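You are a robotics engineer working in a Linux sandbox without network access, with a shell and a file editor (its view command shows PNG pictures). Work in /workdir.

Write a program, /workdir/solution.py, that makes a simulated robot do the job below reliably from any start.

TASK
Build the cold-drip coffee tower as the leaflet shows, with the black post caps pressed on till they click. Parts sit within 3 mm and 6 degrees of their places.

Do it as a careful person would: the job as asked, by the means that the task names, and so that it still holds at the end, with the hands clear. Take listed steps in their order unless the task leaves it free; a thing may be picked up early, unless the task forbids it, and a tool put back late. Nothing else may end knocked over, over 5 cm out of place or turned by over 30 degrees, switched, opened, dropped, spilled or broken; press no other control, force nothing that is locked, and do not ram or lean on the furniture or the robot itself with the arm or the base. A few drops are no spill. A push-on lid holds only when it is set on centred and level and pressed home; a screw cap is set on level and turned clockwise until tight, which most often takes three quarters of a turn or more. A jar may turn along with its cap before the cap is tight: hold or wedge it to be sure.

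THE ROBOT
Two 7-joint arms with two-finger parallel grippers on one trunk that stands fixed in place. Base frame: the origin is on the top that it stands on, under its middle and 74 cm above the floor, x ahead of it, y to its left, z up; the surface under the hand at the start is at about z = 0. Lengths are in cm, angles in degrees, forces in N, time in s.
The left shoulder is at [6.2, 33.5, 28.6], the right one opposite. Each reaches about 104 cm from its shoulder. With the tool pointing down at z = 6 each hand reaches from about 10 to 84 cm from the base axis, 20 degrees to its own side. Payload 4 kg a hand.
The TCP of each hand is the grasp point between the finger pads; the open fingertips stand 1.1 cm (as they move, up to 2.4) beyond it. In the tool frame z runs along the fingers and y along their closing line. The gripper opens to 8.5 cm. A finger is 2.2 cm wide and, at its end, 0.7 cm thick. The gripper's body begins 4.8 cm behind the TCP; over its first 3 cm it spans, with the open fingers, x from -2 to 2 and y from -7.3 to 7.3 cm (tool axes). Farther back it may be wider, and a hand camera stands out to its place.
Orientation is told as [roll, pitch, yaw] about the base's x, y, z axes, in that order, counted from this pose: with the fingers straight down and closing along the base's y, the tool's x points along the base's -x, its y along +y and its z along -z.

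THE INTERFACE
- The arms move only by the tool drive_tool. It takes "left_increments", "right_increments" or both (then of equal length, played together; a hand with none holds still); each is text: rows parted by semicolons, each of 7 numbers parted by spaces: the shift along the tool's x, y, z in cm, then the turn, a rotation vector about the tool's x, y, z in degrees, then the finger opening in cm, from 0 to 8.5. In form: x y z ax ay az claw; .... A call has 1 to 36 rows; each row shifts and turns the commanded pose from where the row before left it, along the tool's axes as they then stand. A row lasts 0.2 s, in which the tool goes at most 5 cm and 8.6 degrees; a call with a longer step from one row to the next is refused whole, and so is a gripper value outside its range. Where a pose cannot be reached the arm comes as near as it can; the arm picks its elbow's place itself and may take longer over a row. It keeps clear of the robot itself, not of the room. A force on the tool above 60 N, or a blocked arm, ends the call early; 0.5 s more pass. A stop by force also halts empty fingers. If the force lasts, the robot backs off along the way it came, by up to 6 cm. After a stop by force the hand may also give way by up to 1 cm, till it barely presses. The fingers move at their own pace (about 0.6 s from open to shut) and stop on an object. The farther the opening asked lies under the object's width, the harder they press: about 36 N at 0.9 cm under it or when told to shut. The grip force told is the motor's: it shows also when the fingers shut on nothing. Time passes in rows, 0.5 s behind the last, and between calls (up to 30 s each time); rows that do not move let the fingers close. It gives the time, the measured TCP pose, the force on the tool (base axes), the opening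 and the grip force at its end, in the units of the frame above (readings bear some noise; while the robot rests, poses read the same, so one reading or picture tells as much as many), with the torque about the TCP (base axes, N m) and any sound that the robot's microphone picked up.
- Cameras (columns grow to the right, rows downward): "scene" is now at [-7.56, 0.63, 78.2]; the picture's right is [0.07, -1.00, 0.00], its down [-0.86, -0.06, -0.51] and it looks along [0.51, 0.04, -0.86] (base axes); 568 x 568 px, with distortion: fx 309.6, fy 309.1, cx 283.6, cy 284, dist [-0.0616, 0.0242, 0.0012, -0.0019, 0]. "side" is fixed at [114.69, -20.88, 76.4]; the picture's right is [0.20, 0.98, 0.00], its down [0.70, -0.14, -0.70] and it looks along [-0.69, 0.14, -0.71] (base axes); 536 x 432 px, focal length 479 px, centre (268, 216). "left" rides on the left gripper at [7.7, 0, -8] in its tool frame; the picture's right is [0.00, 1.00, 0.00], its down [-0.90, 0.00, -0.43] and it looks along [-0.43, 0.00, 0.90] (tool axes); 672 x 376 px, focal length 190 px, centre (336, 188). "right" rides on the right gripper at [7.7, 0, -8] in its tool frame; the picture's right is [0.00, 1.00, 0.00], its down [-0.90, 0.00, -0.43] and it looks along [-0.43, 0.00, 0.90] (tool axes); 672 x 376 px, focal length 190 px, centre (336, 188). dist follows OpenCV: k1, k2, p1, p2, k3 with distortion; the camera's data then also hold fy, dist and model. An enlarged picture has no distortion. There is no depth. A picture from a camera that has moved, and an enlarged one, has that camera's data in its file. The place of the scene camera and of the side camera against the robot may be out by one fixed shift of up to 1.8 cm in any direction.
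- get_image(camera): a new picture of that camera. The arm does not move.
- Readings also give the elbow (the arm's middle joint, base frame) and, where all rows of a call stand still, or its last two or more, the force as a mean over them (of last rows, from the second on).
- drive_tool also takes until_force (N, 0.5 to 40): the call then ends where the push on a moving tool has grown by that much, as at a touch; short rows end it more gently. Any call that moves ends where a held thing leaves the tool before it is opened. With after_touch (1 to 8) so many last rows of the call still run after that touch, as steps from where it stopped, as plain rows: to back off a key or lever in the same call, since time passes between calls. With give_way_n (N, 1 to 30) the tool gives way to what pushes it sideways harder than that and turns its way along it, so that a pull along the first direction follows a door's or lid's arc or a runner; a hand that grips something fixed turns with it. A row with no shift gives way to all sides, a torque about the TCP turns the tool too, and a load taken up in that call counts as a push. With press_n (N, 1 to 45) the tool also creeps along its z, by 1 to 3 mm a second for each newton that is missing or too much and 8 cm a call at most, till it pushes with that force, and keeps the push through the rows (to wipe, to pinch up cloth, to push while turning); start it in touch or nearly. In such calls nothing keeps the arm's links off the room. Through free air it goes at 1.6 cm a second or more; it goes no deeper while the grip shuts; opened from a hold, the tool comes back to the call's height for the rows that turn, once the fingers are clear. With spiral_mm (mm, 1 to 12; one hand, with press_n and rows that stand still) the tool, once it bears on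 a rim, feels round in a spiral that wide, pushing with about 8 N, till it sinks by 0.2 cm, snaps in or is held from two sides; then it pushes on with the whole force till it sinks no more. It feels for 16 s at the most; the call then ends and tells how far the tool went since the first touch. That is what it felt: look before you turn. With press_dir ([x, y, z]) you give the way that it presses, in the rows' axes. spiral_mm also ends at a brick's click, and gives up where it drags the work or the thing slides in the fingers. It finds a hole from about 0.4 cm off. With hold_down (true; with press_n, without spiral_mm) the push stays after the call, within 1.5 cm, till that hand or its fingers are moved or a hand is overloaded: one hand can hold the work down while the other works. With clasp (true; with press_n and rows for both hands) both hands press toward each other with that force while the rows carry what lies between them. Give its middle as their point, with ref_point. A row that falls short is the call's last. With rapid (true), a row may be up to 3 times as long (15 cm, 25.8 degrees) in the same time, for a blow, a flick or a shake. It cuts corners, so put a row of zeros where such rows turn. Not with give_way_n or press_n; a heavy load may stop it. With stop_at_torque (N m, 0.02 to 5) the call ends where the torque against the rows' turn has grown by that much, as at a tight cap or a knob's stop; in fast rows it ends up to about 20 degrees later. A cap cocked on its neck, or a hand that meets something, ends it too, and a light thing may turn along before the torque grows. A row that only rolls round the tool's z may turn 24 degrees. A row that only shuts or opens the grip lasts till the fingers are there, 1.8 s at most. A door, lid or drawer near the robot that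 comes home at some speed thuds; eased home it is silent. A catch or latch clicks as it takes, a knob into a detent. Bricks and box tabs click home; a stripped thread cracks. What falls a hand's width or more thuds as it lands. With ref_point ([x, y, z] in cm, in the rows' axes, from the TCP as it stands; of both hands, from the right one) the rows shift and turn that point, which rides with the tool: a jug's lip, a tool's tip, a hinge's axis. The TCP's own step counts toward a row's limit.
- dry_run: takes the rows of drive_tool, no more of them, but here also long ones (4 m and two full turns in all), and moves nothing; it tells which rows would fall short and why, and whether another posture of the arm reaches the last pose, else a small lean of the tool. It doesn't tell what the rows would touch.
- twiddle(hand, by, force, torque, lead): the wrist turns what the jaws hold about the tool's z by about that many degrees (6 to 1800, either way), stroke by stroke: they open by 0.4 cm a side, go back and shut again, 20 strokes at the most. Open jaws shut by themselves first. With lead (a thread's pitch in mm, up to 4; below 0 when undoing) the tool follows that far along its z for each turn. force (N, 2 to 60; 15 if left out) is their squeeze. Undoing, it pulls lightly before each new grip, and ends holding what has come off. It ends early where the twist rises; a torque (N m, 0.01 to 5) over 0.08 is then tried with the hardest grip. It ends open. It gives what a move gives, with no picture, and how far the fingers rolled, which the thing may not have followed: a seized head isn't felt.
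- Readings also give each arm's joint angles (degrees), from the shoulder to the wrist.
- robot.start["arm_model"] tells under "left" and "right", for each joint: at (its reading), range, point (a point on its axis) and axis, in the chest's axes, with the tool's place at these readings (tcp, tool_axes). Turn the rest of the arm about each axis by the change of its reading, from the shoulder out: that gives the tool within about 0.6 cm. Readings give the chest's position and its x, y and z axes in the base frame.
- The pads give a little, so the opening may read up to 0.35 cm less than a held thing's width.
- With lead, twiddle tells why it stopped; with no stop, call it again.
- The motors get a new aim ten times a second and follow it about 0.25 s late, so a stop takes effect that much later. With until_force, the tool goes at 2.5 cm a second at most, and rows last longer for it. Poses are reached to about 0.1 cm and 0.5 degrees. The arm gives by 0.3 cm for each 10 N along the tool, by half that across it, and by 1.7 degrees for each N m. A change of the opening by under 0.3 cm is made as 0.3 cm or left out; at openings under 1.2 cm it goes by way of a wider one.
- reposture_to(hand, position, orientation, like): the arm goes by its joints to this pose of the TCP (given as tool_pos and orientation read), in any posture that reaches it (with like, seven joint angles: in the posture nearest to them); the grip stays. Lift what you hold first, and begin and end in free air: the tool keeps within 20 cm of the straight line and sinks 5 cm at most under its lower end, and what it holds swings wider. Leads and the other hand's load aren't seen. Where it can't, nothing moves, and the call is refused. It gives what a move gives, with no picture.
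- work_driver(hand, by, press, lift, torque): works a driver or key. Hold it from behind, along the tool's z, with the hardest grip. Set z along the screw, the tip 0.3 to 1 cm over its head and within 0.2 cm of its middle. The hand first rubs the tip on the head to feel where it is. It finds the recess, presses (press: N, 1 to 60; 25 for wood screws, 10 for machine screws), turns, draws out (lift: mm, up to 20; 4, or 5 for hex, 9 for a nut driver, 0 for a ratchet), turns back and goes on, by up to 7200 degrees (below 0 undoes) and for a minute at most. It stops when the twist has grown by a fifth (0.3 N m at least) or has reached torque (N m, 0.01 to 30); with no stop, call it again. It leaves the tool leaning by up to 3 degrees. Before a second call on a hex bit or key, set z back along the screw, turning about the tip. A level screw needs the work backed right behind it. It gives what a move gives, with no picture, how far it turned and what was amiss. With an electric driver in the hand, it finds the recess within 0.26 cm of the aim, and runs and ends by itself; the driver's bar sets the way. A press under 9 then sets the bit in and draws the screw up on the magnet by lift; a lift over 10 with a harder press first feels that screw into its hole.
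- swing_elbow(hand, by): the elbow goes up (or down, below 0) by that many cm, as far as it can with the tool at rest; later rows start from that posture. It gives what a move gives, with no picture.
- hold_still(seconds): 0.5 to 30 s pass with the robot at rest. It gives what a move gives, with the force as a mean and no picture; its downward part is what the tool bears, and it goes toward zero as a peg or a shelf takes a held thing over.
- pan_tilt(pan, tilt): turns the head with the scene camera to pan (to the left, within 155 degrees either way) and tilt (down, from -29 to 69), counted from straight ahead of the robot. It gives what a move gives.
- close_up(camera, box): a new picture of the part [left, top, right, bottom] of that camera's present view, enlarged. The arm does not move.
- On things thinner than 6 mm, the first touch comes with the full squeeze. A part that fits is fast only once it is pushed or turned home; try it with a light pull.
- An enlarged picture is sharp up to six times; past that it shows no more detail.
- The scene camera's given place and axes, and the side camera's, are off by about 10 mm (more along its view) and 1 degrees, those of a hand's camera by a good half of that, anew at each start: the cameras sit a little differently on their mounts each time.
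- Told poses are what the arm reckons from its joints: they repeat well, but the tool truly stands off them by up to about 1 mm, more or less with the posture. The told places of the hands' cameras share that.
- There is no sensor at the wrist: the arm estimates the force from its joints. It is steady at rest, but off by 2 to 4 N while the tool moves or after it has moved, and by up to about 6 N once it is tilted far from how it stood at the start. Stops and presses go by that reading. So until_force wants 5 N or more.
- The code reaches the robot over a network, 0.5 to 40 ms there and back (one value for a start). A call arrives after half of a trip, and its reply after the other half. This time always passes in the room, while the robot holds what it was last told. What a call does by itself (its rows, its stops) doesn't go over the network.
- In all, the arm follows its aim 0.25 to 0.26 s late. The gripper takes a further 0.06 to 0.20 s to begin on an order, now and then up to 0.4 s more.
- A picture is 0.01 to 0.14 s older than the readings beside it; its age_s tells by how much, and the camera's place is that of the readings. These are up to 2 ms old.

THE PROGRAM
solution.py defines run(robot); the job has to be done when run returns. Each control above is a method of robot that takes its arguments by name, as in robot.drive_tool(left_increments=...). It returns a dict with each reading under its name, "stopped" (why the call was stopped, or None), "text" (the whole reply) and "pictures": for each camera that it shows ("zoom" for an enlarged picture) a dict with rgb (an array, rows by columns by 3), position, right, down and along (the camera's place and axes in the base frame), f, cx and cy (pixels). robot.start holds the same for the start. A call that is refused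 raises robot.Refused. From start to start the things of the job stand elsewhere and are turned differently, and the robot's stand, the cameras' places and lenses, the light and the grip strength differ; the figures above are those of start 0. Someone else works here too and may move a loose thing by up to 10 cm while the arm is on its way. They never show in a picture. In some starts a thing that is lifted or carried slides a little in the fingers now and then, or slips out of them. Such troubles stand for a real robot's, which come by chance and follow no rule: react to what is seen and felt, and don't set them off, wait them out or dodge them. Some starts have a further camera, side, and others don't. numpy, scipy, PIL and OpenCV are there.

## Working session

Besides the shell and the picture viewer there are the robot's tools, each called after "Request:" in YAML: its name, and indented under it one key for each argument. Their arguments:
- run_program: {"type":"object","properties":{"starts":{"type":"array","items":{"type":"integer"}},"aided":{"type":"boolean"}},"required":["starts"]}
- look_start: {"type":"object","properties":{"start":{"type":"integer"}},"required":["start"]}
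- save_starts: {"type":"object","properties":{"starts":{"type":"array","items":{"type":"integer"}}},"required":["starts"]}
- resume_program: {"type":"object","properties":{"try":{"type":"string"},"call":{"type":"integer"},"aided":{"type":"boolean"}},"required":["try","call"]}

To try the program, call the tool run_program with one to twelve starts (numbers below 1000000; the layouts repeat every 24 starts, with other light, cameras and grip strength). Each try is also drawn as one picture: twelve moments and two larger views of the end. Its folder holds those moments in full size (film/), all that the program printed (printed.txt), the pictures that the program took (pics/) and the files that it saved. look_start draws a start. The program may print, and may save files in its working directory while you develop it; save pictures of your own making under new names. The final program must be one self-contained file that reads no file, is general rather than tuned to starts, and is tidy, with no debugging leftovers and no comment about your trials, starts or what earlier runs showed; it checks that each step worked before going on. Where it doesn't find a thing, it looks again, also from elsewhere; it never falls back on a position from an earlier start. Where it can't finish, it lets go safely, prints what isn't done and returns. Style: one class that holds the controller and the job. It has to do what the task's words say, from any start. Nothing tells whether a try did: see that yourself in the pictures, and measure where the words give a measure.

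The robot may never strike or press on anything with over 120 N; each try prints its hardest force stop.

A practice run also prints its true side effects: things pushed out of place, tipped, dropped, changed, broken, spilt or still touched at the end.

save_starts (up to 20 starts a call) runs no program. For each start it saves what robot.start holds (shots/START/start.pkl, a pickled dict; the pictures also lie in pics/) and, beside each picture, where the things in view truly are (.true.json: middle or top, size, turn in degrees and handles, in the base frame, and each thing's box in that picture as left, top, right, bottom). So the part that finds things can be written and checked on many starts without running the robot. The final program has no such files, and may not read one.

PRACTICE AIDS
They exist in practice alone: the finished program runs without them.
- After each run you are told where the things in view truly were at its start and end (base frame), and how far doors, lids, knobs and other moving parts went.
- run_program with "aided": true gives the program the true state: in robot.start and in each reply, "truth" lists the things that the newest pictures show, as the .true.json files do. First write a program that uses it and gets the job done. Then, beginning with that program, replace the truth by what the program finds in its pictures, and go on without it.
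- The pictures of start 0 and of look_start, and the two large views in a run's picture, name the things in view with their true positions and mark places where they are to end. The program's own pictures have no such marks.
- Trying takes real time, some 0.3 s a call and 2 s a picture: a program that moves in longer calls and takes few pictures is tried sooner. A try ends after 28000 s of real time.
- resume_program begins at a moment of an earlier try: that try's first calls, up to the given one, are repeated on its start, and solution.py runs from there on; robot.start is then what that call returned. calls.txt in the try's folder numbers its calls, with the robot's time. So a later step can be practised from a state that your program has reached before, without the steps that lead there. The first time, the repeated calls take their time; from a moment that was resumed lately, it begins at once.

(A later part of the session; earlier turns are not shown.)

```bash
cd /workdir; ls -R runs | head -50; cat runs/003_start0/printed.txt | cut -c1-400 | head -50; cat runs/003_start0/calls.txt; python3 -c "
import json,glob
for i in range(24):
    seen={}
    for f in glob.glob(f'shots/{i}/pics/*.true.json'):
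        for t in json.load(open(f))['things']:
            seen[(t['name'],tuple(t['centre']))]=t
    print('---',i)
    for k in sorted(seen):
        t=seen[k]
        if 'post' in k[0] and 'cap' not in k[0]: continue
        print('  ',k[0],t['centre'],t['size'],t['yaw'],t['tilt'],t['foot_top_z'],{a:b for a,b in t.items() if a not in ('name','centre','size','yaw','tilt','foot_top_z','box')} or '')
" > all_truth.txt; head -130 all_truth.txt
```

```text
runs:
003_start0

runs/003_start0:
calls.txt
film
film.png
pics
printed.txt
solution.py

runs/003_start0/film:
00_0s.png
01_0s.png
02_0s.png
03_0s.png
04_0s.png
05_0s.png
06_0s.png
07_0s.png
08_0s.png
09_0s.png
10_0s.png
11_0s.png

runs/003_start0/pics:
000_left.json
000_left.png
000_right.json
000_right.png
000_scene.json
000_scene.png
000_side.json
000_side.png
001_zoom.json
001_zoom.png
002_zoom.json
002_zoom.png
003_zoom.json
003_zoom.png
004_zoom.json
004_zoom.png
005_zoom.json
005_zoom.png
006_zoom.json
006_zoom.png
007_zoom.json
007_zoom.png
008_zoom.json
008_zoom.png
a {'position': array([114.69, -20.88,  76.4 ]), 'right': array([0.1975, 0.9803, 0.    ]), 'down': array([ 0.6973, -0.1405, -0.7029]), 'along': array([-0.6891,  0.1389, -0.7113]), 'f': 1034.4, 'cx': 555.3, 'cy': 380.2, 'age_s': 0.068, 'rgb': (432, 536, 3)}
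b {'position': array([114.69, -20.88,  76.4 ]), 'right': array([0.1975, 0.9803, 0.    ]), 'down': array([ 0.6973, -0.1405, -0.7029]), 'along': array([-0.6891,  0.1389, -0.7113]), 'f': 2298.6, 'cx': 1050.4, 'cy': 796.8, 'age_s': 0.098, 'rgb': (432, 536, 3)}
c {'position': array([114.69, -20.88,  76.4 ]), 'right': array([0.1975, 0.9803, 0.    ]), 'down': array([ 0.6973, -0.1405, -0.7029]), 'along': array([-0.6891,  0.1389, -0.7113]), 'f': 2298.6, 'cx': 666.4, 'cy': 844.8, 'age_s': 0.062, 'rgb': (432, 536, 3)}
d {'position': array([114.69, -20.88,  76.4 ]), 'right': array([0.1975, 0.9803, 0.    ]), 'down': array([ 0.6973, -0.1405, -0.7029]), 'along': array([-0.6891,  0.1389, -0.7113]), 'f': 2068.7, 'cx': 972.2, 'cy': 371.5, 'age_s': 0.092, 'rgb': (432, 536, 3)}
e {'position': array([114.69, -20.88,  76.4 ]), 'right': array([0.1975, 0.9803, 0.    ]), 'down': array([ 0.6973, -0.1405, -0.7029]), 'along': array([-0.6891,  0.1389, -0.7113]), 'f': 2068.7, 'cx': 648.2, 'cy': 457.9, 'age_s': 0.045, 'rgb': (432, 536, 3)}
f {'position': array([114.69, -20.88,  76.4 ]), 'right': array([0.1975, 0.9803, 0.    ]), 'down': array([ 0.6973, -0.1405, -0.7029]), 'along': array([-0.6891,  0.1389, -0.7113]), 'f': 1426.0, 'cx': 232.3, 'cy': 189.2, 'age_s': 0.085, 'rgb': (432, 536, 3)}
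g {'position': array([114.69, -20.88,  76.4 ]), 'right': array([0.1975, 0.9803, 0.    ]), 'down': array([ 0.6973, -0.1405, -0.7029]), 'along': array([-0.6891,  0.1389, -0.7113]), 'f': 1426.0, 'cx': -6.0, 'cy': 397.6, 'age_s': 0.049, 'rgb': (432, 536, 3)}
h {'position': array([114.69, -20.88,  76.4 ]), 'right': array([0.1975, 0.9803, 0.    ]), 'down': array([ 0.6973, -0.1405, -0.7029]), 'along': array([-0.6891,  0.1389, -0.7113]), 'f': 1026.7, 'cx': 424.5, 'cy': -31.1, 'age_s': 0.079, 'rgb': (432, 536, 3)}
2.14 times; it has an f, cx and cy of its own
dict_keys(['stopped', 'text', '2.14 times; it has an f, cx and cy of its own', 'truth', 'pictures'])
[{'name': 'coffee tower base', 'centre': [40.2, -8.0, 1.3], 'size': [18.0, 18.0, 2.6], 'yaw': 129.0, 'tilt': 0, 'foot_top_z': [0.0, 2.6]}, {'name': 'walnut post', 'centre': [71.1, -36.4, 7.8], 'size': [2.0, 2.0, 12.9], 'yaw': 135.0, 'tilt': 0, 'foot_top_z': [1.3, 14.2]}, {'name': 'brass post', 'centre': [64.6, -39.1, 6.6], 'size': [2.0, 2.0, 11.9], 'yaw': 135.0, 'tilt': 0, 'foot_top_z': [0.6, 12.5
['Refused', '__class__', '__delattr__', '__dict__', '__dir__', '__doc__', '__eq__', '__firstlineno__', '__format__', '__ge__', '__getattr__', '__getattribute__', '__getstate__', '__gt__', '__hash__', '__init__', '__init_subclass__', '__le__', '__lt__', '__module__', '__ne__', '__new__', '__reduce__', '__reduce_ex__', '__repr__', '__setattr__', '__sizeof__', '__static_attributes__', '__str__', '__s
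1 0.1 s close_up
2 0.1 s close_up
3 0.1 s close_up
4 0.1 s close_up
5 0.2 s close_up
6 0.2 s close_up
7 0.2 s close_up
8 0.3 s close_up
--- 0
   brass dripper [22.2, 3.4, 3.2] [4.0, 4.0, 3.9] -180.0 0 [1.2, 5.1] 
   brewing cup [22.2, 19.1, 5.0] [5.5, 5.5, 7.6] 139.0 0 [1.2, 8.8] 
   coffee carafe [27.9, 9.7, 5.2] [6.7, 6.7, 7.9] -56.0 0 [1.2, 9.1] 
   coffee tower base [40.2, -8.0, 1.3] [18.0, 18.0, 2.6] 129.0 0 [0.0, 2.6] 
   funnel lid [23.6, 38.8, 2.8] [6.0, 6.0, 3.1] 110.0 0 [1.2, 4.3] 
   maple shelf [67.0, -18.6, 2.5] [13.9, 12.7, 1.0] -165.0 0 [2.0, 3.0] 
   post cap [59.4, -24.1, 2.3] [1.8, 1.8, 2.1] 45.0 0 [1.2, 3.3] 
   steel filter [44.8, 11.2, 3.6] [4.6, 4.6, 7.2] -170.0 0 [0.0, 7.3] 
   walnut shelf [76.2, -24.1, 2.5] [13.9, 12.7, 1.0] 135.0 0 [2.0, 3.0] 
   water funnel [12.6, 13.8, 5.6] [5.9, 5.9, 8.7] -171.0 0 [1.2, 9.9] 
--- 1
   brass dripper [54.1, 28.5, 3.2] [4.0, 4.0, 3.9] -173.0 0 [1.2, 5.1] 
   brewing cup [47.5, 27.7, 5.0] [5.5, 5.5, 7.6] 95.0 0 [1.2, 8.8] 
   coffee carafe [52.8, 18.8, 5.2] [6.7, 6.7, 7.9] 111.0 0 [1.2, 9.1] 
   coffee tower base [45.6, -7.8, 1.3] [18.0, 18.0, 2.6] 105.0 0 [0.0, 2.6] 
   funnel lid [65.1, 4.1, 1.6] [6.0, 6.0, 3.1] 140.0 0 [0.0, 3.1] 
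   maple shelf [54.2, -30.5, 2.5] [13.9, 12.7, 1.0] 150.0 0 [2.0, 3.0] 
   post cap [45.0, -29.0, 2.3] [1.8, 1.8, 2.1] 0.0 0 [1.2, 3.3] 
   steel filter [35.5, 17.0, 4.8] [4.6, 4.6, 7.2] 175.0 0 [1.2, 8.5] 
   walnut shelf [56.8, -40.9, 2.5] [13.9, 12.7, 1.0] 90.0 0 [2.0, 3.0] 
   water funnel [64.4, 36.1, 5.6] [5.9, 5.9, 8.7] 118.0 0 [1.2, 9.9] 
--- 2
   brass dripper [46.8, 27.8, 3.2] [4.0, 4.0, 3.9] -76.0 0 [1.2, 5.1] 
   brewing cup [45.6, 34.5, 5.0] [5.5, 5.5, 7.6] 89.0 0 [1.2, 8.8] 
   coffee carafe [57.6, 23.6, 5.2] [6.7, 6.7, 7.9] 118.0 0 [1.2, 9.1] 
   coffee tower base [46.4, 3.7, 1.3] [18.0, 18.0, 2.6] 66.0 0 [0.0, 2.6] 
   funnel lid [62.5, 49.2, 2.1] [6.0, 6.0, 3.1] 133.0 15 [-0.5, 4.7] 
   maple shelf [54.2, -20.5, 2.5] [13.9, 12.7, 1.0] 150.0 0 [2.0, 3.0] 
   post cap [45.0, -19.0, 2.3] [1.8, 1.8, 2.1] 0.0 0 [1.2, 3.3] 
   steel filter [36.9, 14.5, 1.4] [4.6, 4.6, 7.2] 178.0 103 [-2.2, 5.0] 
   walnut shelf [56.8, -30.9, 2.5] [13.9, 12.7, 1.0] 90.0 0 [2.0, 3.0] 
   water funnel [51.5, 54.2, 4.4] [5.9, 5.9, 8.7] -117.0 0 [0.0, 8.7] 
--- 3
   brass dripper [37.3, 15.1, 3.2] [4.0, 4.0, 3.9] -179.0 0 [1.2, 5.1] 
   brewing cup [48.0, 25.7, 5.0] [5.5, 5.5, 7.6] 89.0 0 [1.2, 8.8] 
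   coffee carafe [52.5, 14.5, 5.2] [6.7, 6.7, 7.9] 0.0 0 [1.2, 9.1] 
   coffee tower base [43.7, -1.7, 1.3] [18.0, 18.0, 2.6] 84.0 0 [0.0, 2.6] 
   funnel lid [61.5, 17.8, 2.8] [6.0, 6.0, 3.1] 77.0 0 [1.2, 4.3] 
   maple shelf [54.2, -29.9, 2.5] [13.9, 12.7, 1.0] 152.0 0 [2.0, 3.0] 
   post cap [45.0, -28.7, 2.3] [1.8, 1.8, 2.1] 2.0 0 [1.2, 3.3] 
   steel filter [39.0, 28.0, 4.8] [4.6, 4.6, 7.2] 144.0 0 [1.2, 8.5] 
   walnut shelf [57.3, -40.2, 2.5] [13.9, 12.7, 1.0] 92.0 0 [2.0, 3.0] 
   water funnel [51.1, 41.5, 4.4] [5.9, 5.9, 8.7] -95.0 0 [0.0, 8.7] 
--- 4
   brass dripper [58.4, 26.0, 3.5] [4.0, 4.0, 3.9] 86.0 0 [1.5, 5.4] 
   brewing cup [47.0, 27.3, 5.0] [5.5, 5.5, 7.6] 86.0 0 [1.2, 8.8] 
   coffee carafe [54.7, 16.5, 5.2] [6.7, 6.7, 7.9] -88.0 0 [1.2, 9.1] 
   coffee tower base [45.9, -8.0, 1.3] [18.0, 18.0, 2.6] 114.0 0 [0.0, 2.6] 
   funnel lid [66.4, 34.8, 2.5] [6.0, 6.0, 3.1] -67.0 29 [-0.8, 5.9] 
   maple shelf [54.2, -30.5, 2.5] [13.9, 12.7, 1.0] 150.0 0 [2.0, 3.0] 
   post cap [45.0, -29.0, 2.3] [1.8, 1.8, 2.1] 0.0 0 [1.2, 3.3] 
   steel filter [39.4, 18.7, 4.8] [4.6, 4.6, 7.2] 88.0 0 [1.2, 8.5] 
   walnut shelf [56.8, -40.9, 2.5] [13.9, 12.7, 1.0] 90.0 0 [2.0, 3.0] 
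   water funnel [50.6, 37.0, 5.6] [5.9, 5.9, 8.7] -101.0 3 [1.1, 10.1] 
--- 5
   brass dripper [39.6, 17.7, 3.2] [4.0, 4.0, 3.9] -10.0 0 [1.2, 5.1] 
   brewing cup [47.0, 25.5, 5.0] [5.5, 5.5, 7.6] 90.0 0 [1.2, 8.8] 
   coffee carafe [38.8, 9.4, 4.6] [6.7, 6.7, 7.9] 89.0 15 [-0.1, 9.3] 
   coffee tower base [43.2, -7.3, 1.3] [18.0, 18.0, 2.6] 88.0 0 [0.0, 2.6] 
   funnel lid [58.2, 36.7, 2.8] [6.0, 6.0, 3.1] 67.0 0 [1.2, 4.3] 
   maple shelf [54.2, -30.5, 2.5] [13.9, 12.7, 1.0] 150.0 0 [2.0, 3.0] 
   post cap [45.0, -29.0, 2.3] [1.8, 1.8, 2.1] 0.0 0 [1.2, 3.3] 
   steel filter [54.1, 23.4, 4.8] [4.6, 4.6, 7.2] 154.0 0 [1.2, 8.5] 
   walnut shelf [56.8, -40.9, 2.5] [13.9, 12.7, 1.0] 90.0 0 [2.0, 3.0] 
   water funnel [45.0, 44.0, 4.4] [5.9, 5.9, 8.7] 23.0 0 [0.0, 8.7] 
--- 6
   brass dripper [59.8, 0.3, 2.0] [4.0, 4.0, 3.9] 13.0 0 [0.0, 3.9] 
   brewing cup [48.3, 25.1, 5.0] [5.5, 5.5, 7.6] 85.0 0 [1.2, 8.8] 
   coffee carafe [37.5, 9.0, 4.5] [6.7, 6.7, 7.9] 179.0 12 [-0.1, 9.1] 
   coffee tower base [46.4, -4.4, 1.3] [18.0, 18.0, 2.6] 90.0 0 [0.0, 2.6] 
   funnel lid [61.2, 35.8, 2.8] [6.0, 6.0, 3.1] -35.0 0 [1.2, 4.3] 
   maple shelf [54.2, -30.5, 2.5] [13.9, 12.7, 1.0] 150.0 0 [2.0, 3.0] 
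   post cap [45.0, -29.0, 2.3] [1.8, 1.8, 2.1] 0.0 0 [1.2, 3.3] 
   steel filter [58.4, 8.5, 4.2] [4.6, 4.6, 7.2] -50.0 24 [-0.5, 8.8] 
   walnut shelf [56.8, -40.9, 2.5] [13.9, 12.7, 1.0] 90.0 0 [2.0, 3.0] 
   water funnel [47.4, 44.4, 2.9] [5.9, 5.9, 8.7] 172.0 90 [-1.3, 7.1] 
--- 7
   brass dripper [37.6, 29.9, 3.2] [4.0, 4.0, 3.9] 91.0 0 [1.2, 5.1] 
   brewing cup [44.1, 29.7, 5.0] [5.5, 5.5, 7.6] 88.0 0 [1.2, 8.8] 
   coffee carafe [36.0, 19.4, 5.2] [6.7, 6.7, 7.9] -31.0 0 [1.2, 9.1] 
   coffee tower base [39.7, -0.9, 1.3] [18.0, 18.0, 2.6] 93.0 0 [0.0, 2.6] 
   funnel lid [57.7, 11.8, 1.6] [6.0, 6.0, 3.1] 47.0 0 [0.0, 3.1] 
   maple shelf [49.2, -25.5, 2.5] [13.9, 12.7, 1.0] 150.0 0 [2.0, 3.0] 
   post cap [40.0, -24.0, 2.3] [1.8, 1.8, 2.1] 0.0 0 [1.2, 3.3] 
   steel filter [52.5, 23.4, 4.8] [4.6, 4.6, 7.2] 69.0 0 [1.2, 8.5] 
   walnut shelf [51.8, -35.9, 2.5] [13.9, 12.7, 1.0] 90.0 0 [2.0, 3.0] 
   water funnel [46.2, 49.0, 4.4] [5.9, 5.9, 8.7] 10.0 0 [0.0, 8.7] 
--- 8
   brass dripper [54.9, 30.1, 3.2] [4.0, 4.0, 3.9] -53.0 0 [1.2, 5.1] 
   brewing cup [47.3, 35.0, 5.0] [5.5, 5.5, 7.6] 87.0 0 [1.2, 8.8] 
   coffee carafe [36.6, 22.2, 5.2] [6.7, 6.7, 7.9] -47.0 0 [1.2, 9.1] 
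   coffee tower base [44.3, 6.2, 1.3] [18.0, 18.0, 2.6] 93.0 0 [0.0, 2.6] 
   funnel lid [66.7, 41.1, 2.4] [6.0, 6.0, 3.1] 31.0 26 [-0.8, 5.6] 
   maple shelf [54.4, -20.9, 2.5] [13.9, 12.7, 1.0] 149.0 0 [2.0, 3.0] 
   post cap [45.2, -19.2, 2.3] [1.8, 1.8, 2.1] -1.0 0 [1.2, 3.3] 
   steel filter [57.7, 21.9, 4.8] [4.6, 4.6, 7.2] -139.0 0 [1.2, 8.5] 
   walnut shelf [56.9, -31.4, 2.5] [13.9, 12.7, 1.0] 89.0 0 [2.0, 3.0] 
   water funnel [56.2, 46.0, 5.6] [5.9, 5.9, 8.7] 158.0 0 [1.2, 9.9] 
--- 9
   brass dripper [53.4, 28.3, 2.6] [4.0, 4.0, 3.9] 77.0 57 [-0.4, 5.6] 
   brewing cup [48.3, 27.8, 5.0] [5.5, 5.5, 7.6] 93.0 0 [1.2, 8.8] 
   coffee carafe [41.5, 18.2, 5.2] [6.7, 6.7, 7.9] 6.0 0 [1.2, 9.1] 
   coffee tower base [44.8, -7.2, 1.3] [18.0, 18.0, 2.6] 94.0 0 [0.0, 2.6] 
   funnel lid [64.2, 36.7, 2.8] [6.0, 6.0, 3.1] 72.0 0 [1.2, 4.3] 
   maple shelf [54.0, -31.3, 2.5] [13.9, 12.7, 1.0] 152.0 0 [2.0, 3.0] 
   post cap [44.8, -30.0, 2.3] [1.8, 1.8, 2.1] 2.0 0 [1.2, 3.3] 
   steel filter [56.0, 8.5, 3.6] [4.6, 4.6, 7.2] -28.0 0 [0.0, 7.3] 
   walnut shelf [57.0, -41.6, 2.5] [13.9, 12.7, 1.0] 92.0 0 [2.0, 3.0] 
   water funnel [65.9, 20.2, 5.6] [5.9, 5.9, 8.7] -76.0 0 [1.2, 9.9] 
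--- 10
   brass dripper [37.5, 21.8, 3.2] [4.0, 4.0, 3.9] 121.0 0 [1.2, 5.1] 
   brewing cup [46.0, 32.7, 5.0] [5.5, 5.5, 7.6] 86.0 0 [1.2, 8.8] 
   coffee carafe [46.6, 23.1, 5.2] [6.7, 6.7, 7.9] -173.0 0 [1.2, 9.1] 
   coffee tower base [43.1, -2.1, 1.3] [18.0, 18.0, 2.6] 113.0 0 [0.0, 2.6] 
   funnel lid [60.9, 48.4, 1.6] [6.0, 6.0, 3.1] 117.0 0 [0.0, 3.1] 
   maple shelf [54.2, -25.5, 2.5] [13.9, 12.7, 1.0] 150.0 0 [2.0, 3.0] 
   post cap [45.0, -24.0, 2.3] [1.8, 1.8, 2.1] 0.0 0 [1.2, 3.3] 
   steel filter [54.9, 18.7, 4.8] [4.6, 4.6, 7.2] -33.0 0 [1.2, 8.5] 
   walnut shelf [56.8, -35.9, 2.5] [13.9, 12.7, 1.0] 90.0 0 [2.0, 3.0] 
   water funnel [36.2, 37.4, 5.6] [5.9, 5.9, 8.7] 135.0 0 [1.2, 9.9] 
--- 11
   brass dripper [50.1, 19.6, 3.2] [4.0, 4.0, 3.9] 5.0 0 [1.2, 5.1] 
   brewing cup [46.4, 26.2, 5.0] [5.5, 5.5, 7.6] 93.0 0 [1.2, 8.8] 
   coffee carafe [38.7, 13.0, 5.2] [6.7, 6.7, 7.9] -89.0 0 [1.2, 9.1] 
   coffee tower base [46.3, -2.2, 1.3] [18.0, 18.0, 2.6] 82.0 0 [0.0, 2.6] 
   funnel lid [66.4, 19.8, 2.3] [6.0, 6.0, 3.1] 3.0 20 [-0.2, 4.8] 
   maple shelf [53.7, -29.9, 2.5] [13.9, 12.7, 1.0] 152.0 0 [2.0, 3.0] 
   post cap [44.5, -28.6, 2.3] [1.8, 1.8, 2.1] 2.0 0 [1.2, 3.3] 
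   steel filter [36.0, 28.7, 4.8] [4.6, 4.6, 7.2] -66.0 0 [1.2, 8.5] 
```

View /workdir/runs/003_start0/film.png

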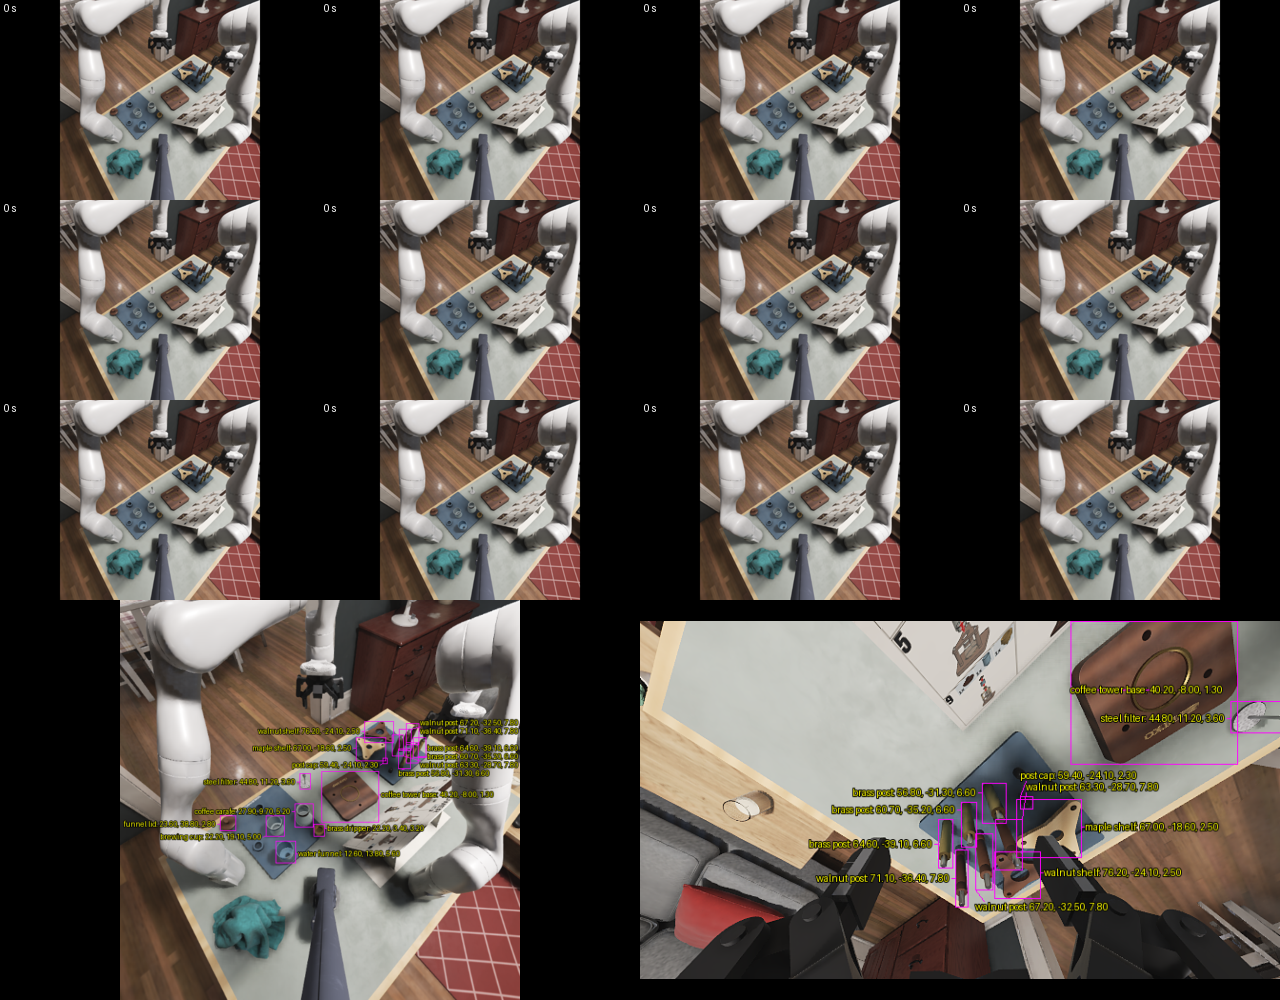

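```bash
cd /workdir; sed -n 131,270p all_truth.txt | grep -v -e shelf -e cap; cat > mont.py <<'EOF'
import sys
from PIL import Image
def mont(files,out,cols=2,scale=1.0):
    ims=[Image.open(f).convert('RGB') for f in files]
    w=int(max(i.width for i in ims)*scale);h=int(max(i.height for i in ims)*scale)
    rows=(len(ims)+cols-1)//cols
    W=Image.new('RGB',(w*cols,h*rows))
    for k,i in enumerate(ims):
        W.paste(i.resize((int(i.width*scale),int(i.height*scale)),Image.LANCZOS),((k%cols)*w,(k//cols)*h))
    W.save(out)
if __name__=='__main__':
    mont(sys.argv[4:],sys.argv[1],int(sys.argv[2]),float(sys.argv[3]))
EOF
python3 mont.py pics/m1.png 3 1.0 runs/003_start0/pics/00[1-8]_zoom.png
```

```text
   water funnel [36.7, 37.3, 5.6] [5.9, 5.9, 8.7] -76.0 0 [1.2, 9.9] 
--- 12
   brass dripper [53.9, 34.4, 3.2] [4.0, 4.0, 3.9] -51.0 0 [1.2, 5.1] 
   brewing cup [47.0, 35.5, 5.0] [5.5, 5.5, 7.6] 90.0 0 [1.2, 8.8] 
   coffee carafe [53.1, 25.6, 5.2] [6.7, 6.7, 7.9] -83.0 0 [1.2, 9.1] 
   coffee tower base [46.2, 4.1, 1.3] [18.0, 18.0, 2.6] 89.0 0 [0.0, 2.6] 
   funnel lid [63.7, 51.6, 1.6] [6.0, 6.0, 3.1] 171.0 0 [0.0, 3.1] 
   steel filter [55.0, 18.1, 3.6] [4.6, 4.6, 7.2] 2.0 0 [0.0, 7.3] 
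   water funnel [47.5, 52.6, 4.4] [5.9, 5.9, 8.7] -79.0 0 [0.0, 8.7] 
--- 13
   brass dripper [57.1, 22.8, 3.2] [4.0, 4.0, 3.9] 172.0 0 [1.2, 5.1] 
   brewing cup [48.1, 27.1, 5.0] [5.5, 5.5, 7.6] 92.0 0 [1.2, 8.8] 
   coffee carafe [41.4, 17.8, 5.2] [6.7, 6.7, 7.9] 180.0 0 [1.2, 9.1] 
   coffee tower base [45.8, -8.4, 1.3] [18.0, 18.0, 2.6] 85.0 0 [0.0, 2.6] 
   funnel lid [48.9, 42.3, 1.8] [6.0, 6.0, 3.1] -55.0 6 [-0.2, 3.8] 
   steel filter [37.3, 7.7, 3.6] [4.6, 4.6, 7.2] -4.0 0 [0.0, 7.3] 
   water funnel [64.6, 26.8, 5.6] [5.9, 5.9, 8.7] 113.0 0 [1.2, 9.9] 
--- 14
   brass dripper [58.8, 26.4, 3.5] [4.0, 4.0, 3.9] 86.0 0 [1.5, 5.4] 
   brewing cup [47.4, 27.8, 5.0] [5.5, 5.5, 7.6] 86.0 0 [1.2, 8.8] 
   coffee carafe [38.6, 15.1, 5.2] [6.7, 6.7, 7.9] 7.0 0 [1.2, 9.1] 
   coffee tower base [42.3, -1.1, 1.3] [18.0, 18.0, 2.6] 101.0 0 [0.0, 2.6] 
   funnel lid [60.7, 11.1, 2.2] [6.0, 6.0, 3.1] 81.0 17 [-0.2, 4.6] 
   steel filter [58.5, 20.0, 4.8] [4.6, 4.6, 7.2] 5.0 0 [1.2, 8.5] 
   water funnel [59.0, 35.8, 5.6] [5.9, 5.9, 8.7] -75.0 0 [1.2, 9.9] 
--- 15
   brass dripper [56.0, 22.4, 3.2] [4.0, 4.0, 3.9] 5.0 0 [1.2, 5.1] 
   brewing cup [46.1, 25.8, 5.0] [5.5, 5.5, 7.6] 96.0 0 [1.2, 8.8] 
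   coffee carafe [39.2, 15.4, 5.2] [6.7, 6.7, 7.9] 99.0 0 [1.2, 9.1] 
   coffee tower base [42.8, -6.2, 1.3] [18.0, 18.0, 2.6] 86.0 0 [0.0, 2.6] 
   funnel lid [57.2, 38.6, 2.8] [6.0, 6.0, 3.1] 176.0 0 [1.2, 4.3] 
   steel filter [56.3, 15.3, 4.8] [4.6, 4.6, 7.2] 23.0 0 [1.2, 8.5] 
   water funnel [43.5, 46.2, 2.9] [5.9, 5.9, 8.7] 5.0 90 [-1.3, 7.1] 
--- 16
   brass dripper [38.6, 20.6, 3.2] [4.0, 4.0, 3.9] 49.0 0 [1.2, 5.1] 
   brewing cup [47.0, 25.5, 5.0] [5.5, 5.5, 7.6] 90.0 0 [1.2, 8.8] 
   coffee carafe [41.9, 9.7, 4.6] [6.7, 6.7, 7.9] 170.0 16 [-0.2, 9.5] 
   coffee tower base [45.3, -5.1, 1.3] [18.0, 18.0, 2.6] 92.0 0 [0.0, 2.6] 
   funnel lid [63.7, 39.2, 2.4] [6.0, 6.0, 3.1] 171.0 24 [-0.5, 5.2] 
   steel filter [52.8, 12.4, 4.8] [4.6, 4.6, 7.2] -153.0 0 [1.2, 8.5] 
   water funnel [45.5, 42.5, 4.4] [5.9, 5.9, 8.7] -57.0 0 [0.0, 8.7] 
--- 17
   brass dripper [58.5, 25.0, 3.5] [4.0, 4.0, 3.9] 90.0 0 [1.5, 5.4] 
   brewing cup [47.0, 25.5, 5.0] [5.5, 5.5, 7.6] 90.0 0 [1.2, 8.8] 
   coffee carafe [43.4, 14.0, 5.2] [6.7, 6.7, 7.9] -155.0 0 [1.2, 9.1] 
   coffee tower base [42.2, -2.7, 1.3] [18.0, 18.0, 2.6] 96.0 0 [0.0, 2.6] 
   funnel lid [37.5, 36.3, 2.8] [6.0, 6.0, 3.1] -4.0 0 [1.2, 4.3] 
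   steel filter [53.8, 16.0, 4.8] [4.6, 4.6, 7.2] 74.0 0 [1.2, 8.5] 
   water funnel [54.5, 42.8, 4.4] [5.9, 5.9, 8.7] 86.0 0 [0.0, 8.7] 
--- 18
   brass dripper [56.1, 24.9, 3.2] [4.0, 4.0, 3.9] 173.0 0 [1.2, 5.1] 
   brewing cup [46.9, 28.0, 5.0] [5.5, 5.5, 7.6] 96.0 0 [1.2, 8.8] 
   coffee carafe [37.0, 18.1, 5.2] [6.7, 6.7, 7.9] -44.0 0 [1.2, 9.1] 
   coffee tower base [43.1, -1.4, 1.3] [18.0, 18.0, 2.6] 80.0 0 [0.0, 2.6] 
   funnel lid [66.9, 23.9, 2.3] [6.0, 6.0, 3.1] -9.0 21 [-0.5, 5.1] 
   steel filter [59.2, 8.7, 3.6] [4.6, 4.6, 7.2] -13.0 0 [0.0, 7.3] 
   water funnel [43.2, 38.1, 5.6] [5.9, 5.9, 8.7] 106.0 3 [1.1, 10.1] 
--- 19
   brass dripper [57.8, 28.6, 3.2] [4.0, 4.0, 3.9] -166.0 0 [1.2, 5.1] 
   brewing cup [48.7, 25.6, 5.0] [5.5, 5.5, 7.6] 90.0 0 [1.2, 8.8] 
   coffee carafe [46.2, 15.1, 5.2] [6.7, 6.7, 7.9] -130.0 0 [1.2, 9.1] 
   coffee tower base [45.4, -2.0, 1.3] [18.0, 18.0, 2.6] 101.0 0 [0.0, 2.6] 
   funnel lid [53.0, 38.9, 2.5] [6.0, 6.0, 3.1] 7.0 29 [-0.5, 5.5] 
   steel filter [55.5, 13.9, 4.8] [4.6, 4.6, 7.2] 58.0 0 [1.2, 8.5] 
   water funnel [68.6, 36.2, 4.4] [5.9, 5.9, 8.7] -107.0 0 [0.0, 8.7] 
--- 20
   brass dripper [46.0, 15.9, 3.2] [4.0, 4.0, 3.9] -144.0 0 [1.2, 5.1] 
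   brewing cup [47.8, 28.2, 5.0] [5.5, 5.5, 7.6] 81.0 0 [1.2, 8.8] 
   coffee carafe [37.1, 13.8, 4.6] [6.7, 6.7, 7.9] 11.0 15 [-0.3, 9.6] 
   coffee tower base [46.3, -4.7, 1.3] [18.0, 18.0, 2.6] 86.0 0 [0.0, 2.6] 
   funnel lid [64.2, 34.3, 2.8] [6.0, 6.0, 3.1] -108.0 0 [1.2, 4.3] 
   steel filter [54.8, 26.7, 4.8] [4.6, 4.6, 7.2] 145.0 0 [1.2, 8.5] 
   water funnel [45.9, 39.1, 5.6] [5.9, 5.9, 8.7] -9.0 0 [1.2, 9.9] 
--- 21
   brass dripper [40.3, 19.9, 3.2] [4.0, 4.0, 3.9] 152.0 0 [1.2, 5.1] 
   brewing cup [48.7, 25.1, 5.0] [5.5, 5.5, 7.6] 91.0 0 [1.2, 8.8] 
   coffee carafe [57.7, 17.3, 5.2] [6.7, 6.7, 7.9] 140.0 0 [1.2, 9.1] 
   coffee tower base [44.2, -3.2, 1.3] [18.0, 18.0, 2.6] 91.0 0 [0.0, 2.6] 
   funnel lid [69.9, 11.4, 1.6] [6.0, 6.0, 3.1] -128.0 9 [-0.6, 3.8] 
   steel filter [36.8, 9.3, 4.2] [4.6, 4.6, 7.2] 118.0 29 [-0.4, 8.9] 
   water funnel [37.8, 29.1, 5.6] [5.9, 5.9, 8.7] 30.0 0 [1.2, 9.9] 
--- 22
   brass dripper [45.3, 8.1, 2.0] [4.0, 4.0, 3.9] -68.0 0 [0.0, 3.9] 
   brewing cup [47.0, 25.5, 5.0] [5.5, 5.5, 7.6] 90.0 0 [1.2, 8.8] 
   coffee carafe [43.4, 16.7, 5.2] [6.7, 6.7, 7.9] 68.0 0 [1.2, 9.1] 
   coffee tower base [43.1, -8.3, 1.3] [18.0, 18.0, 2.6] 89.0 0 [0.0, 2.6] 
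   funnel lid [47.8, 42.9, 1.6] [6.0, 6.0, 3.1] 110.0 0 [0.0, 3.1] 
   steel filter [56.4, 13.2, 4.8] [4.6, 4.6, 7.2] -172.0 0 [1.2, 8.5] 
   water funnel [51.0, 34.1, 5.6] [5.9, 5.9, 8.7] 87.0 0 [1.2, 9.9] 
--- 23
   brass dripper [28.7, 28.3, 2.6] [4.0, 4.0, 3.9] -12.0 57 [-0.8, 6.0] 
   brewing cup [22.3, 16.2, 5.0] [5.5, 5.5, 7.6] 135.0 0 [1.2, 8.8] 
   coffee carafe [30.1, 2.3, 4.7] [6.7, 6.7, 7.9] 111.0 19 [-0.4, 9.9] 
   coffee tower base [44.1, -6.7, 1.3] [18.0, 18.0, 2.6] 124.0 0 [0.0, 2.6] 
   funnel lid [9.3, 16.5, 2.8] [6.0, 6.0, 3.1] -26.0 0 [1.2, 4.3] 
   steel filter [33.9, 16.6, 4.8] [4.6, 4.6, 7.2] 16.0 0 [1.2, 8.5] 
   water funnel [20.0, 34.0, 4.4] [5.9, 5.9, 8.7] -42.0 0 [0.0, 8.7] 
```

View /workdir/pics/m1.png

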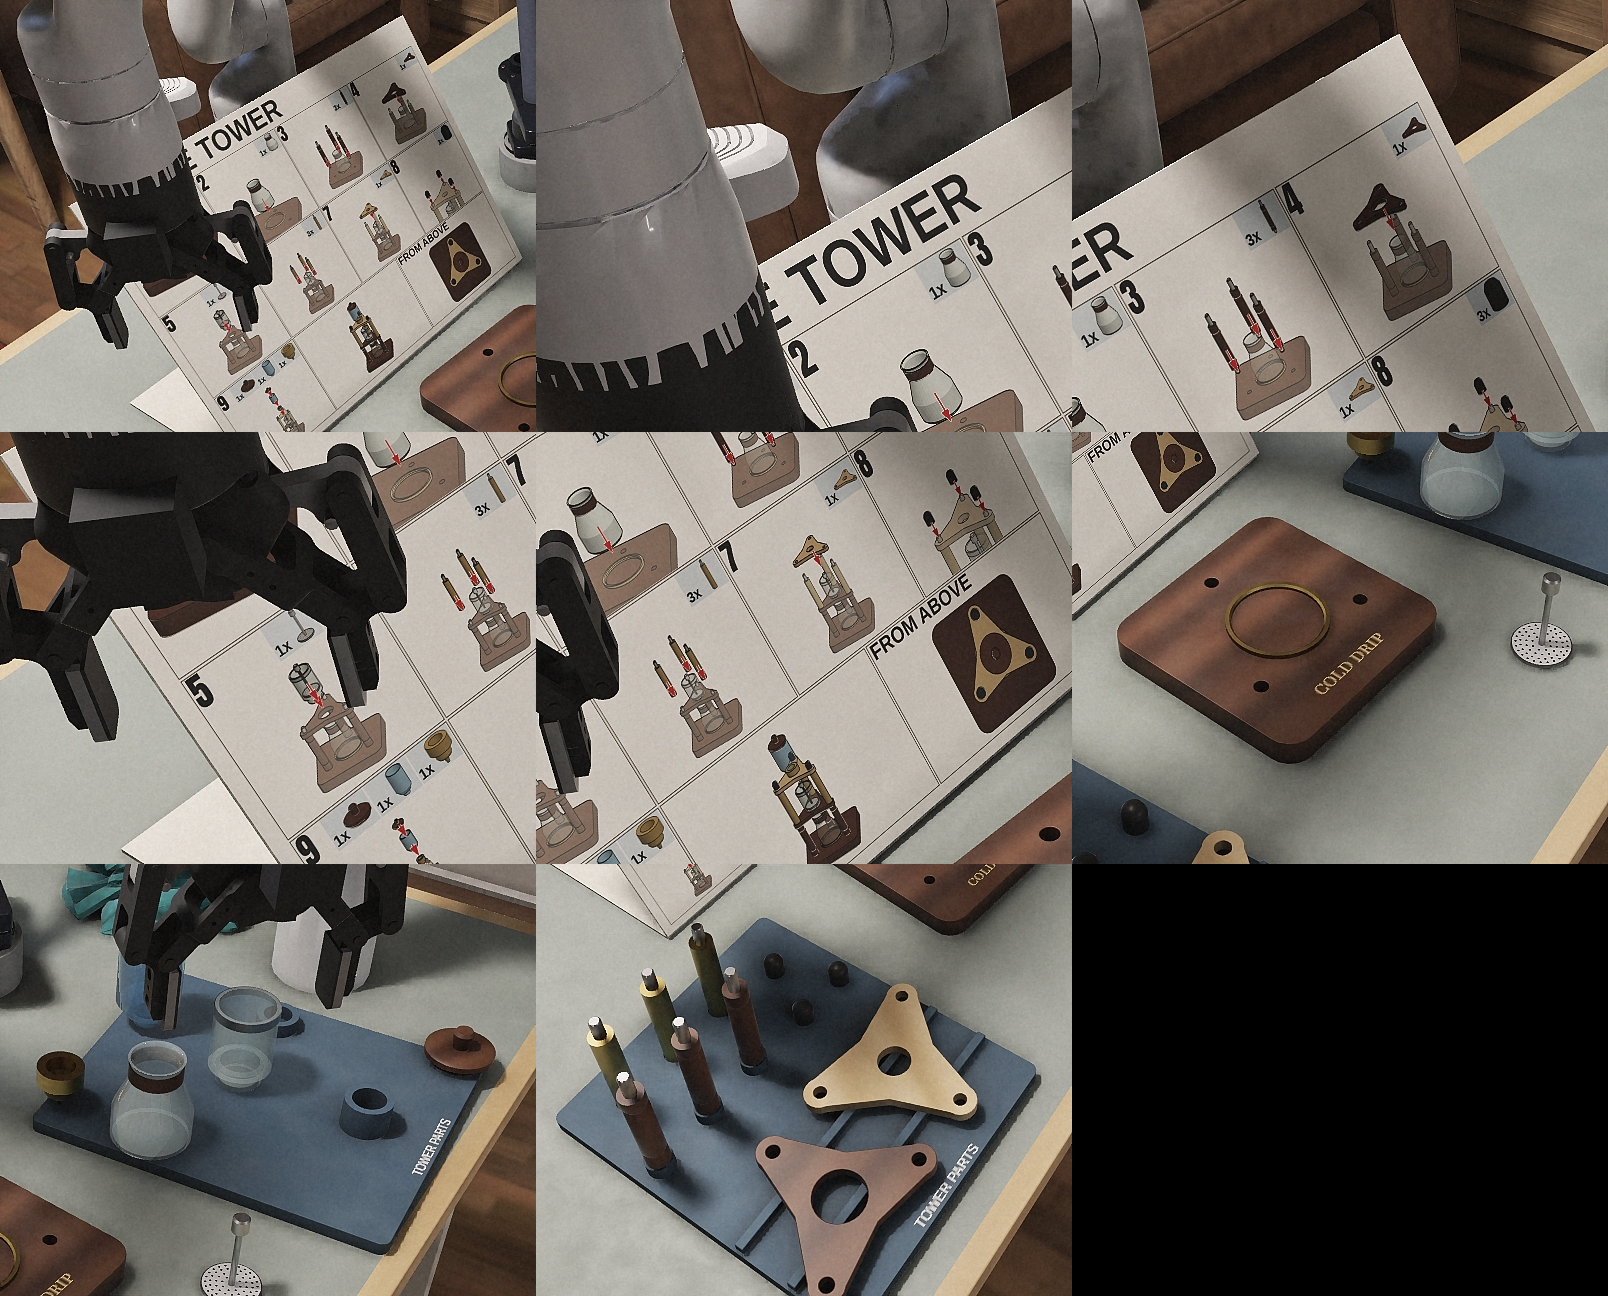

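```bash
cd /workdir; python3 mont.py pics/m1.png 4 0.85 $(for i in 1 2 3 4 5 6 7 8 9 10 11 23; do echo shots/$i/pics/000_side.png; done); python3 -c "
import pickle
for i in range(24):
    s=pickle.load(open(f'shots/{i}/start.pkl','rb'))
    print(i,s['left_tool_pos'],s['left_orientation'],s['right_tool_pos'],s['right_orientation'],s['head pan, tilt'],s['pictures']['scene']['position'],s['pictures']['scene']['f'],s['pictures']['left']['f'],s['pictures']['right']['f'],s['chest position'], s['left_joint angles'], s['right_joint angles'])
"
```

```text
0 [54.11, 5.14, 33.32] [-0.1, -0.1, 0.0] [51.35, -36.79, 25.29] [0.0, -0.1, 0.0] [4.3, 59.1] [-7.56  0.63 78.2 ] 309.6 190.3 190.3 [-0.0, -0.0, 28.58] [20.4, 36.7, -22.0, 52.1, 13.0, 93.0, 142.4] [35.8, 33.5, 66.9, 89.9, -31.3, 77.4, -145.4]
1 [54.27, 2.42, 31.23] [0.0, 0.0, 0.0] [46.8, -40.62, 27.18] [-0.1, 0.0, 0.0] [-3.9, 53.2] [-6.65 -0.63 79.12] 276.2 190.3 190.3 [0.02, 0.0, 28.57] [22.9, 39.5, -22.4, 51.2, 14.0, 91.5, 139.9] [27.4, 21.3, 53.3, 94.9, -17.7, 72.7, -150.7]
2 [44.17, 12.81, 29.97] [0.0, 0.0, 0.0] [42.44, -17.62, 30.6] [0.2, 0.0, -0.2] [6.5, 55.3] [-7.    1.03 78.78] 232.7 190.3 190.3 [0.01, 0.01, 28.57] [-2.6, 23.5, -44.9, 85.6, 16.7, 77.8, 136.5] [-11.5, 17.8, -45.6, 91.2, 12.8, 76.4, 144.0]
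3 [54.09, 5.09, 30.7] [0.0, 0.0, 0.0] [42.26, -41.13, 28.74] [0.0, 0.0, 0.0] [-2.8, 54.9] [-6.9  -0.44 78.84] 285.7 190.3 190.3 [0.01, 0.0, 28.58] [20.1, 36.9, -21.4, 56.8, 12.6, 88.4, 142.1] [46.6, 26.2, 86.3, 100.6, -26.8, 78.9, -135.1]
4 [54.05, 5.64, 30.59] [0.0, 0.0, 0.0] [44.86, -30.71, 29.4] [0.1, -0.1, -0.1] [-2.4, 59.6] [-7.62 -0.35 78.13] 300.2 190.3 190.3 [-0.01, -0.01, 28.57] [18.5, 36.6, -23.6, 57.9, 13.9, 87.9, 141.6] [-47.6, 39.0, -89.3, 93.5, 39.1, 86.8, 135.8]
5 [54.28, 1.37, 32.27] [-0.1, 0.2, 0.1] [53.87, -42.59, 29.41] [0.0, -0.1, 0.0] [-1.8, 55.1] [-6.91 -0.29 78.81] 224.8 190.3 190.3 [-0.01, -0.01, 28.58] [26.7, 40.0, -15.9, 47.2, 9.9, 94.0, 141.5] [20.0, 31.5, 54.5, 77.6, -25.4, 83.4, -146.9]
6 [37.6, 0.78, 26.05] [0.0, 0.0, 0.1] [43.23, -32.97, 28.88] [0.0, -0.1, -0.1] [1.2, 58.8] [-7.48  0.18 78.25] 248.1 190.3 190.3 [-0.0, -0.01, 28.56] [42.4, 21.9, -4.2, 88.0, 1.7, 70.2, 133.0] [121.6, -39.8, 83.0, 100.3, 39.6, 86.5, 136.4]
7 [44.23, 12.35, 32.24] [-0.1, 0.1, -0.1] [49.67, -39.48, 30.99] [0.0, -0.1, 0.0] [3.4, 62.9] [-8.18  0.46 77.66] 252.9 190.3 190.3 [0.0, -0.0, 28.58] [-0.7, 22.6, -43.1, 81.8, 15.3, 81.6, 137.6] [34.3, 28.6, 69.0, 85.1, -26.7, 84.4, -145.2]
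8 [43.57, 14.77, 26.32] [0.0, 0.0, 0.0] [46.93, -27.46, 32.98] [0.0, 0.0, -0.1] [0.2, 51.8] [-6.430e+00  4.000e-02  7.936e+01] 255.2 190.3 190.3 [-0.01, -0.01, 28.59] [-0.7, 21.3, -36.8, 93.2, 13.4, 69.9, 141.1] [-38.3, 32.7, -78.4, 84.2, 32.0, 88.6, 141.1]
9 [54.31, 3.22, 31.03] [0.0, 0.0, 0.0] [43.04, -33.25, 28.61] [0.0, -0.1, 0.0] [-6.2, 60.5] [-7.82 -0.89 77.99] 300.1 190.3 190.3 [0.01, 0.0, 28.57] [22.1, 38.7, -22.1, 52.9, 13.6, 90.5, 140.5] [120.7, -39.5, 83.2, 101.0, 39.3, 85.7, 137.1]
10 [57.16, 8.6, 28.21] [0.0, 0.0, 0.0] [45.04, -30.38, 33.99] [0.0, -0.1, 0.0] [-0.5, 55.7] [-6.990e+00 -7.000e-02  7.873e+01] 300.4 190.3 190.3 [-0.01, 0.01, 28.58] [11.4, 40.6, -31.5, 57.4, 19.8, 86.7, 142.5] [-46.9, 32.5, -85.1, 86.6, 32.4, 90.1, 142.8]
11 [54.15, 4.42, 31.52] [0.0, 0.0, 0.0] [46.26, -36.35, 27.05] [0.0, -0.1, 0.0] [-0.5, 49.5] [-6.11 -0.09 79.74] 226.5 190.3 190.3 [0.0, 0.0, 28.58] [21.5, 37.3, -20.4, 54.2, 12.2, 90.2, 142.1] [37.8, 21.2, 59.2, 97.1, -19.0, 72.5, -154.5]
12 [44.14, 12.69, 33.15] [-0.1, 0.0, -0.2] [46.34, -28.39, 31.29] [0.1, -0.1, 0.0] [5.9, 55.2] [-6.97  0.94 78.79] 308.4 190.3 190.3 [-0.01, -0.0, 28.57] [-1.1, 21.9, -43.2, 80.9, 14.9, 82.9, 138.4] [-41.6, 35.4, -83.0, 88.0, 35.2, 87.4, 138.5]
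13 [45.51, 6.9, 24.55] [0.2, 0.0, -0.2] [49.4, -46.73, 30.18] [-0.1, -0.1, 0.1] [-3.1, 42.7] [-5.28 -0.58 80.97] 226.6 190.3 190.3 [-0.01, 0.0, 28.57] [20.0, 27.0, -20.7, 84.9, 10.0, 70.0, 138.1] [18.8, 27.3, 58.0, 83.4, -23.1, 82.0, -140.5]
14 [54.11, 5.17, 30.18] [0.0, 0.0, 0.0] [42.13, -34.33, 26.76] [0.0, 0.0, 0.0] [-5.3, 66.9] [-8.89 -0.65 77.14] 226.1 190.3 190.3 [-0.0, -0.0, 28.57] [18.0, 37.5, -25.8, 57.7, 15.4, 87.8, 140.4] [119.5, -44.5, 79.3, 104.7, 43.6, 86.8, 132.6]
15 [37.62, 0.8, 25.59] [0.0, 0.0, 0.0] [51.06, -42.15, 24.87] [0.1, 0.0, 0.0] [0.6, 54.4] [-6.8   0.1  78.92] 267.0 190.3 190.3 [-0.0, -0.01, 28.57] [42.4, 22.1, -4.2, 88.6, 1.7, 69.4, 133.1] [21.2, 28.9, 51.2, 89.2, -23.3, 73.1, -146.6]
16 [37.63, 0.76, 26.36] [-0.1, 0.0, 0.0] [47.62, -40.9, 26.05] [0.2, -0.1, -0.2] [-1.1, 53.1] [-6.61 -0.18 79.14] 255.6 190.3 190.3 [0.01, 0.01, 28.6] [42.4, 21.7, -4.3, 87.7, 1.7, 70.6, 133.0] [27.1, 23.8, 54.9, 94.8, -20.5, 72.1, -148.2]
17 [54.14, 4.02, 28.49] [-0.1, 0.0, -0.1] [44.21, -37.09, 29.03] [0.0, -0.1, -0.1] [-0.1, 47.9] [-5.890e+00 -2.000e-02  8.003e+01] 237.3 190.3 190.3 [0.01, 0.0, 28.58] [21.1, 38.0, -20.9, 58.8, 12.6, 85.2, 141.1] [118.3, -44.3, 80.6, 98.1, 43.6, 90.6, 139.3]
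18 [54.14, 3.69, 30.36] [0.1, 0.0, 0.0] [40.61, -36.15, 35.04] [0.0, -0.1, 0.0] [-6.4, 57.4] [-7.31 -0.97 78.45] 231.9 190.3 190.3 [0.02, 0.0, 28.59] [22.6, 37.9, -19.3, 55.1, 11.7, 88.7, 141.7] [111.2, -35.8, 75.0, 94.9, 34.6, 94.6, 143.7]
19 [59.5, 5.57, 27.11] [0.0, 0.1, 0.0] [41.84, -34.71, 28.53] [0.0, -0.1, -0.1] [-3.6, 53.2] [-6.64 -0.58 79.12] 277.7 190.3 190.3 [-0.02, 0.01, 28.58] [21.0, 44.2, -15.7, 48.6, 10.8, 88.4, 147.3] [117.7, -42.4, 78.4, 102.9, 41.4, 88.1, 135.1]
20 [45.2, 8.64, 31.5] [0.0, 0.0, 0.0] [41.83, -34.76, 29.37] [0.0, -0.1, 0.0] [0.5, 54.2] [-6.78  0.08 78.95] 248.5 190.3 190.3 [-0.01, -0.02, 28.57] [18.2, 22.7, -20.6, 78.2, 7.9, 80.6, 141.3] [117.5, -42.1, 77.6, 101.8, 41.0, 89.3, 135.5]
21 [53.93, 6.74, 34.26] [0.0, 0.0, 0.0] [40.51, -36.23, 33.05] [0.0, -0.1, 0.0] [-4.6, 57.8] [-7.34 -0.7  78.4 ] 303.9 190.3 190.3 [-0.0, 0.0, 28.59] [18.8, 35.2, -21.8, 53.0, 12.4, 93.6, 143.9] [111.3, -37.3, 75.4, 98.1, 36.0, 92.2, 142.1]
22 [54.37, -0.26, 28.47] [0.0, 0.0, 0.0] [26.76, -74.65, 28.67] [-0.2, 0.0, 0.0] [-3.4, 55.8] [-7.03 -0.52 78.71] 254.5 190.3 190.3 [0.0, 0.02, 28.57] [28.1, 41.5, -15.3, 51.2, 10.0, 88.4, 140.0] [-74.9, 23.5, -17.1, 81.7, 7.1, 75.7, -122.6]
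23 [53.67, 8.18, 33.42] [0.0, 0.0, 0.0] [44.39, -31.31, 26.12] [0.1, 0.0, 0.0] [4.9, 55.4] [-6.99  0.78 78.76] 246.0 190.3 190.3 [0.0, 0.01, 28.59] [14.4, 34.6, -27.6, 57.0, 15.3, 91.5, 142.8] [-48.7, 40.0, -87.3, 98.7, 40.4, 81.6, 135.1]
```

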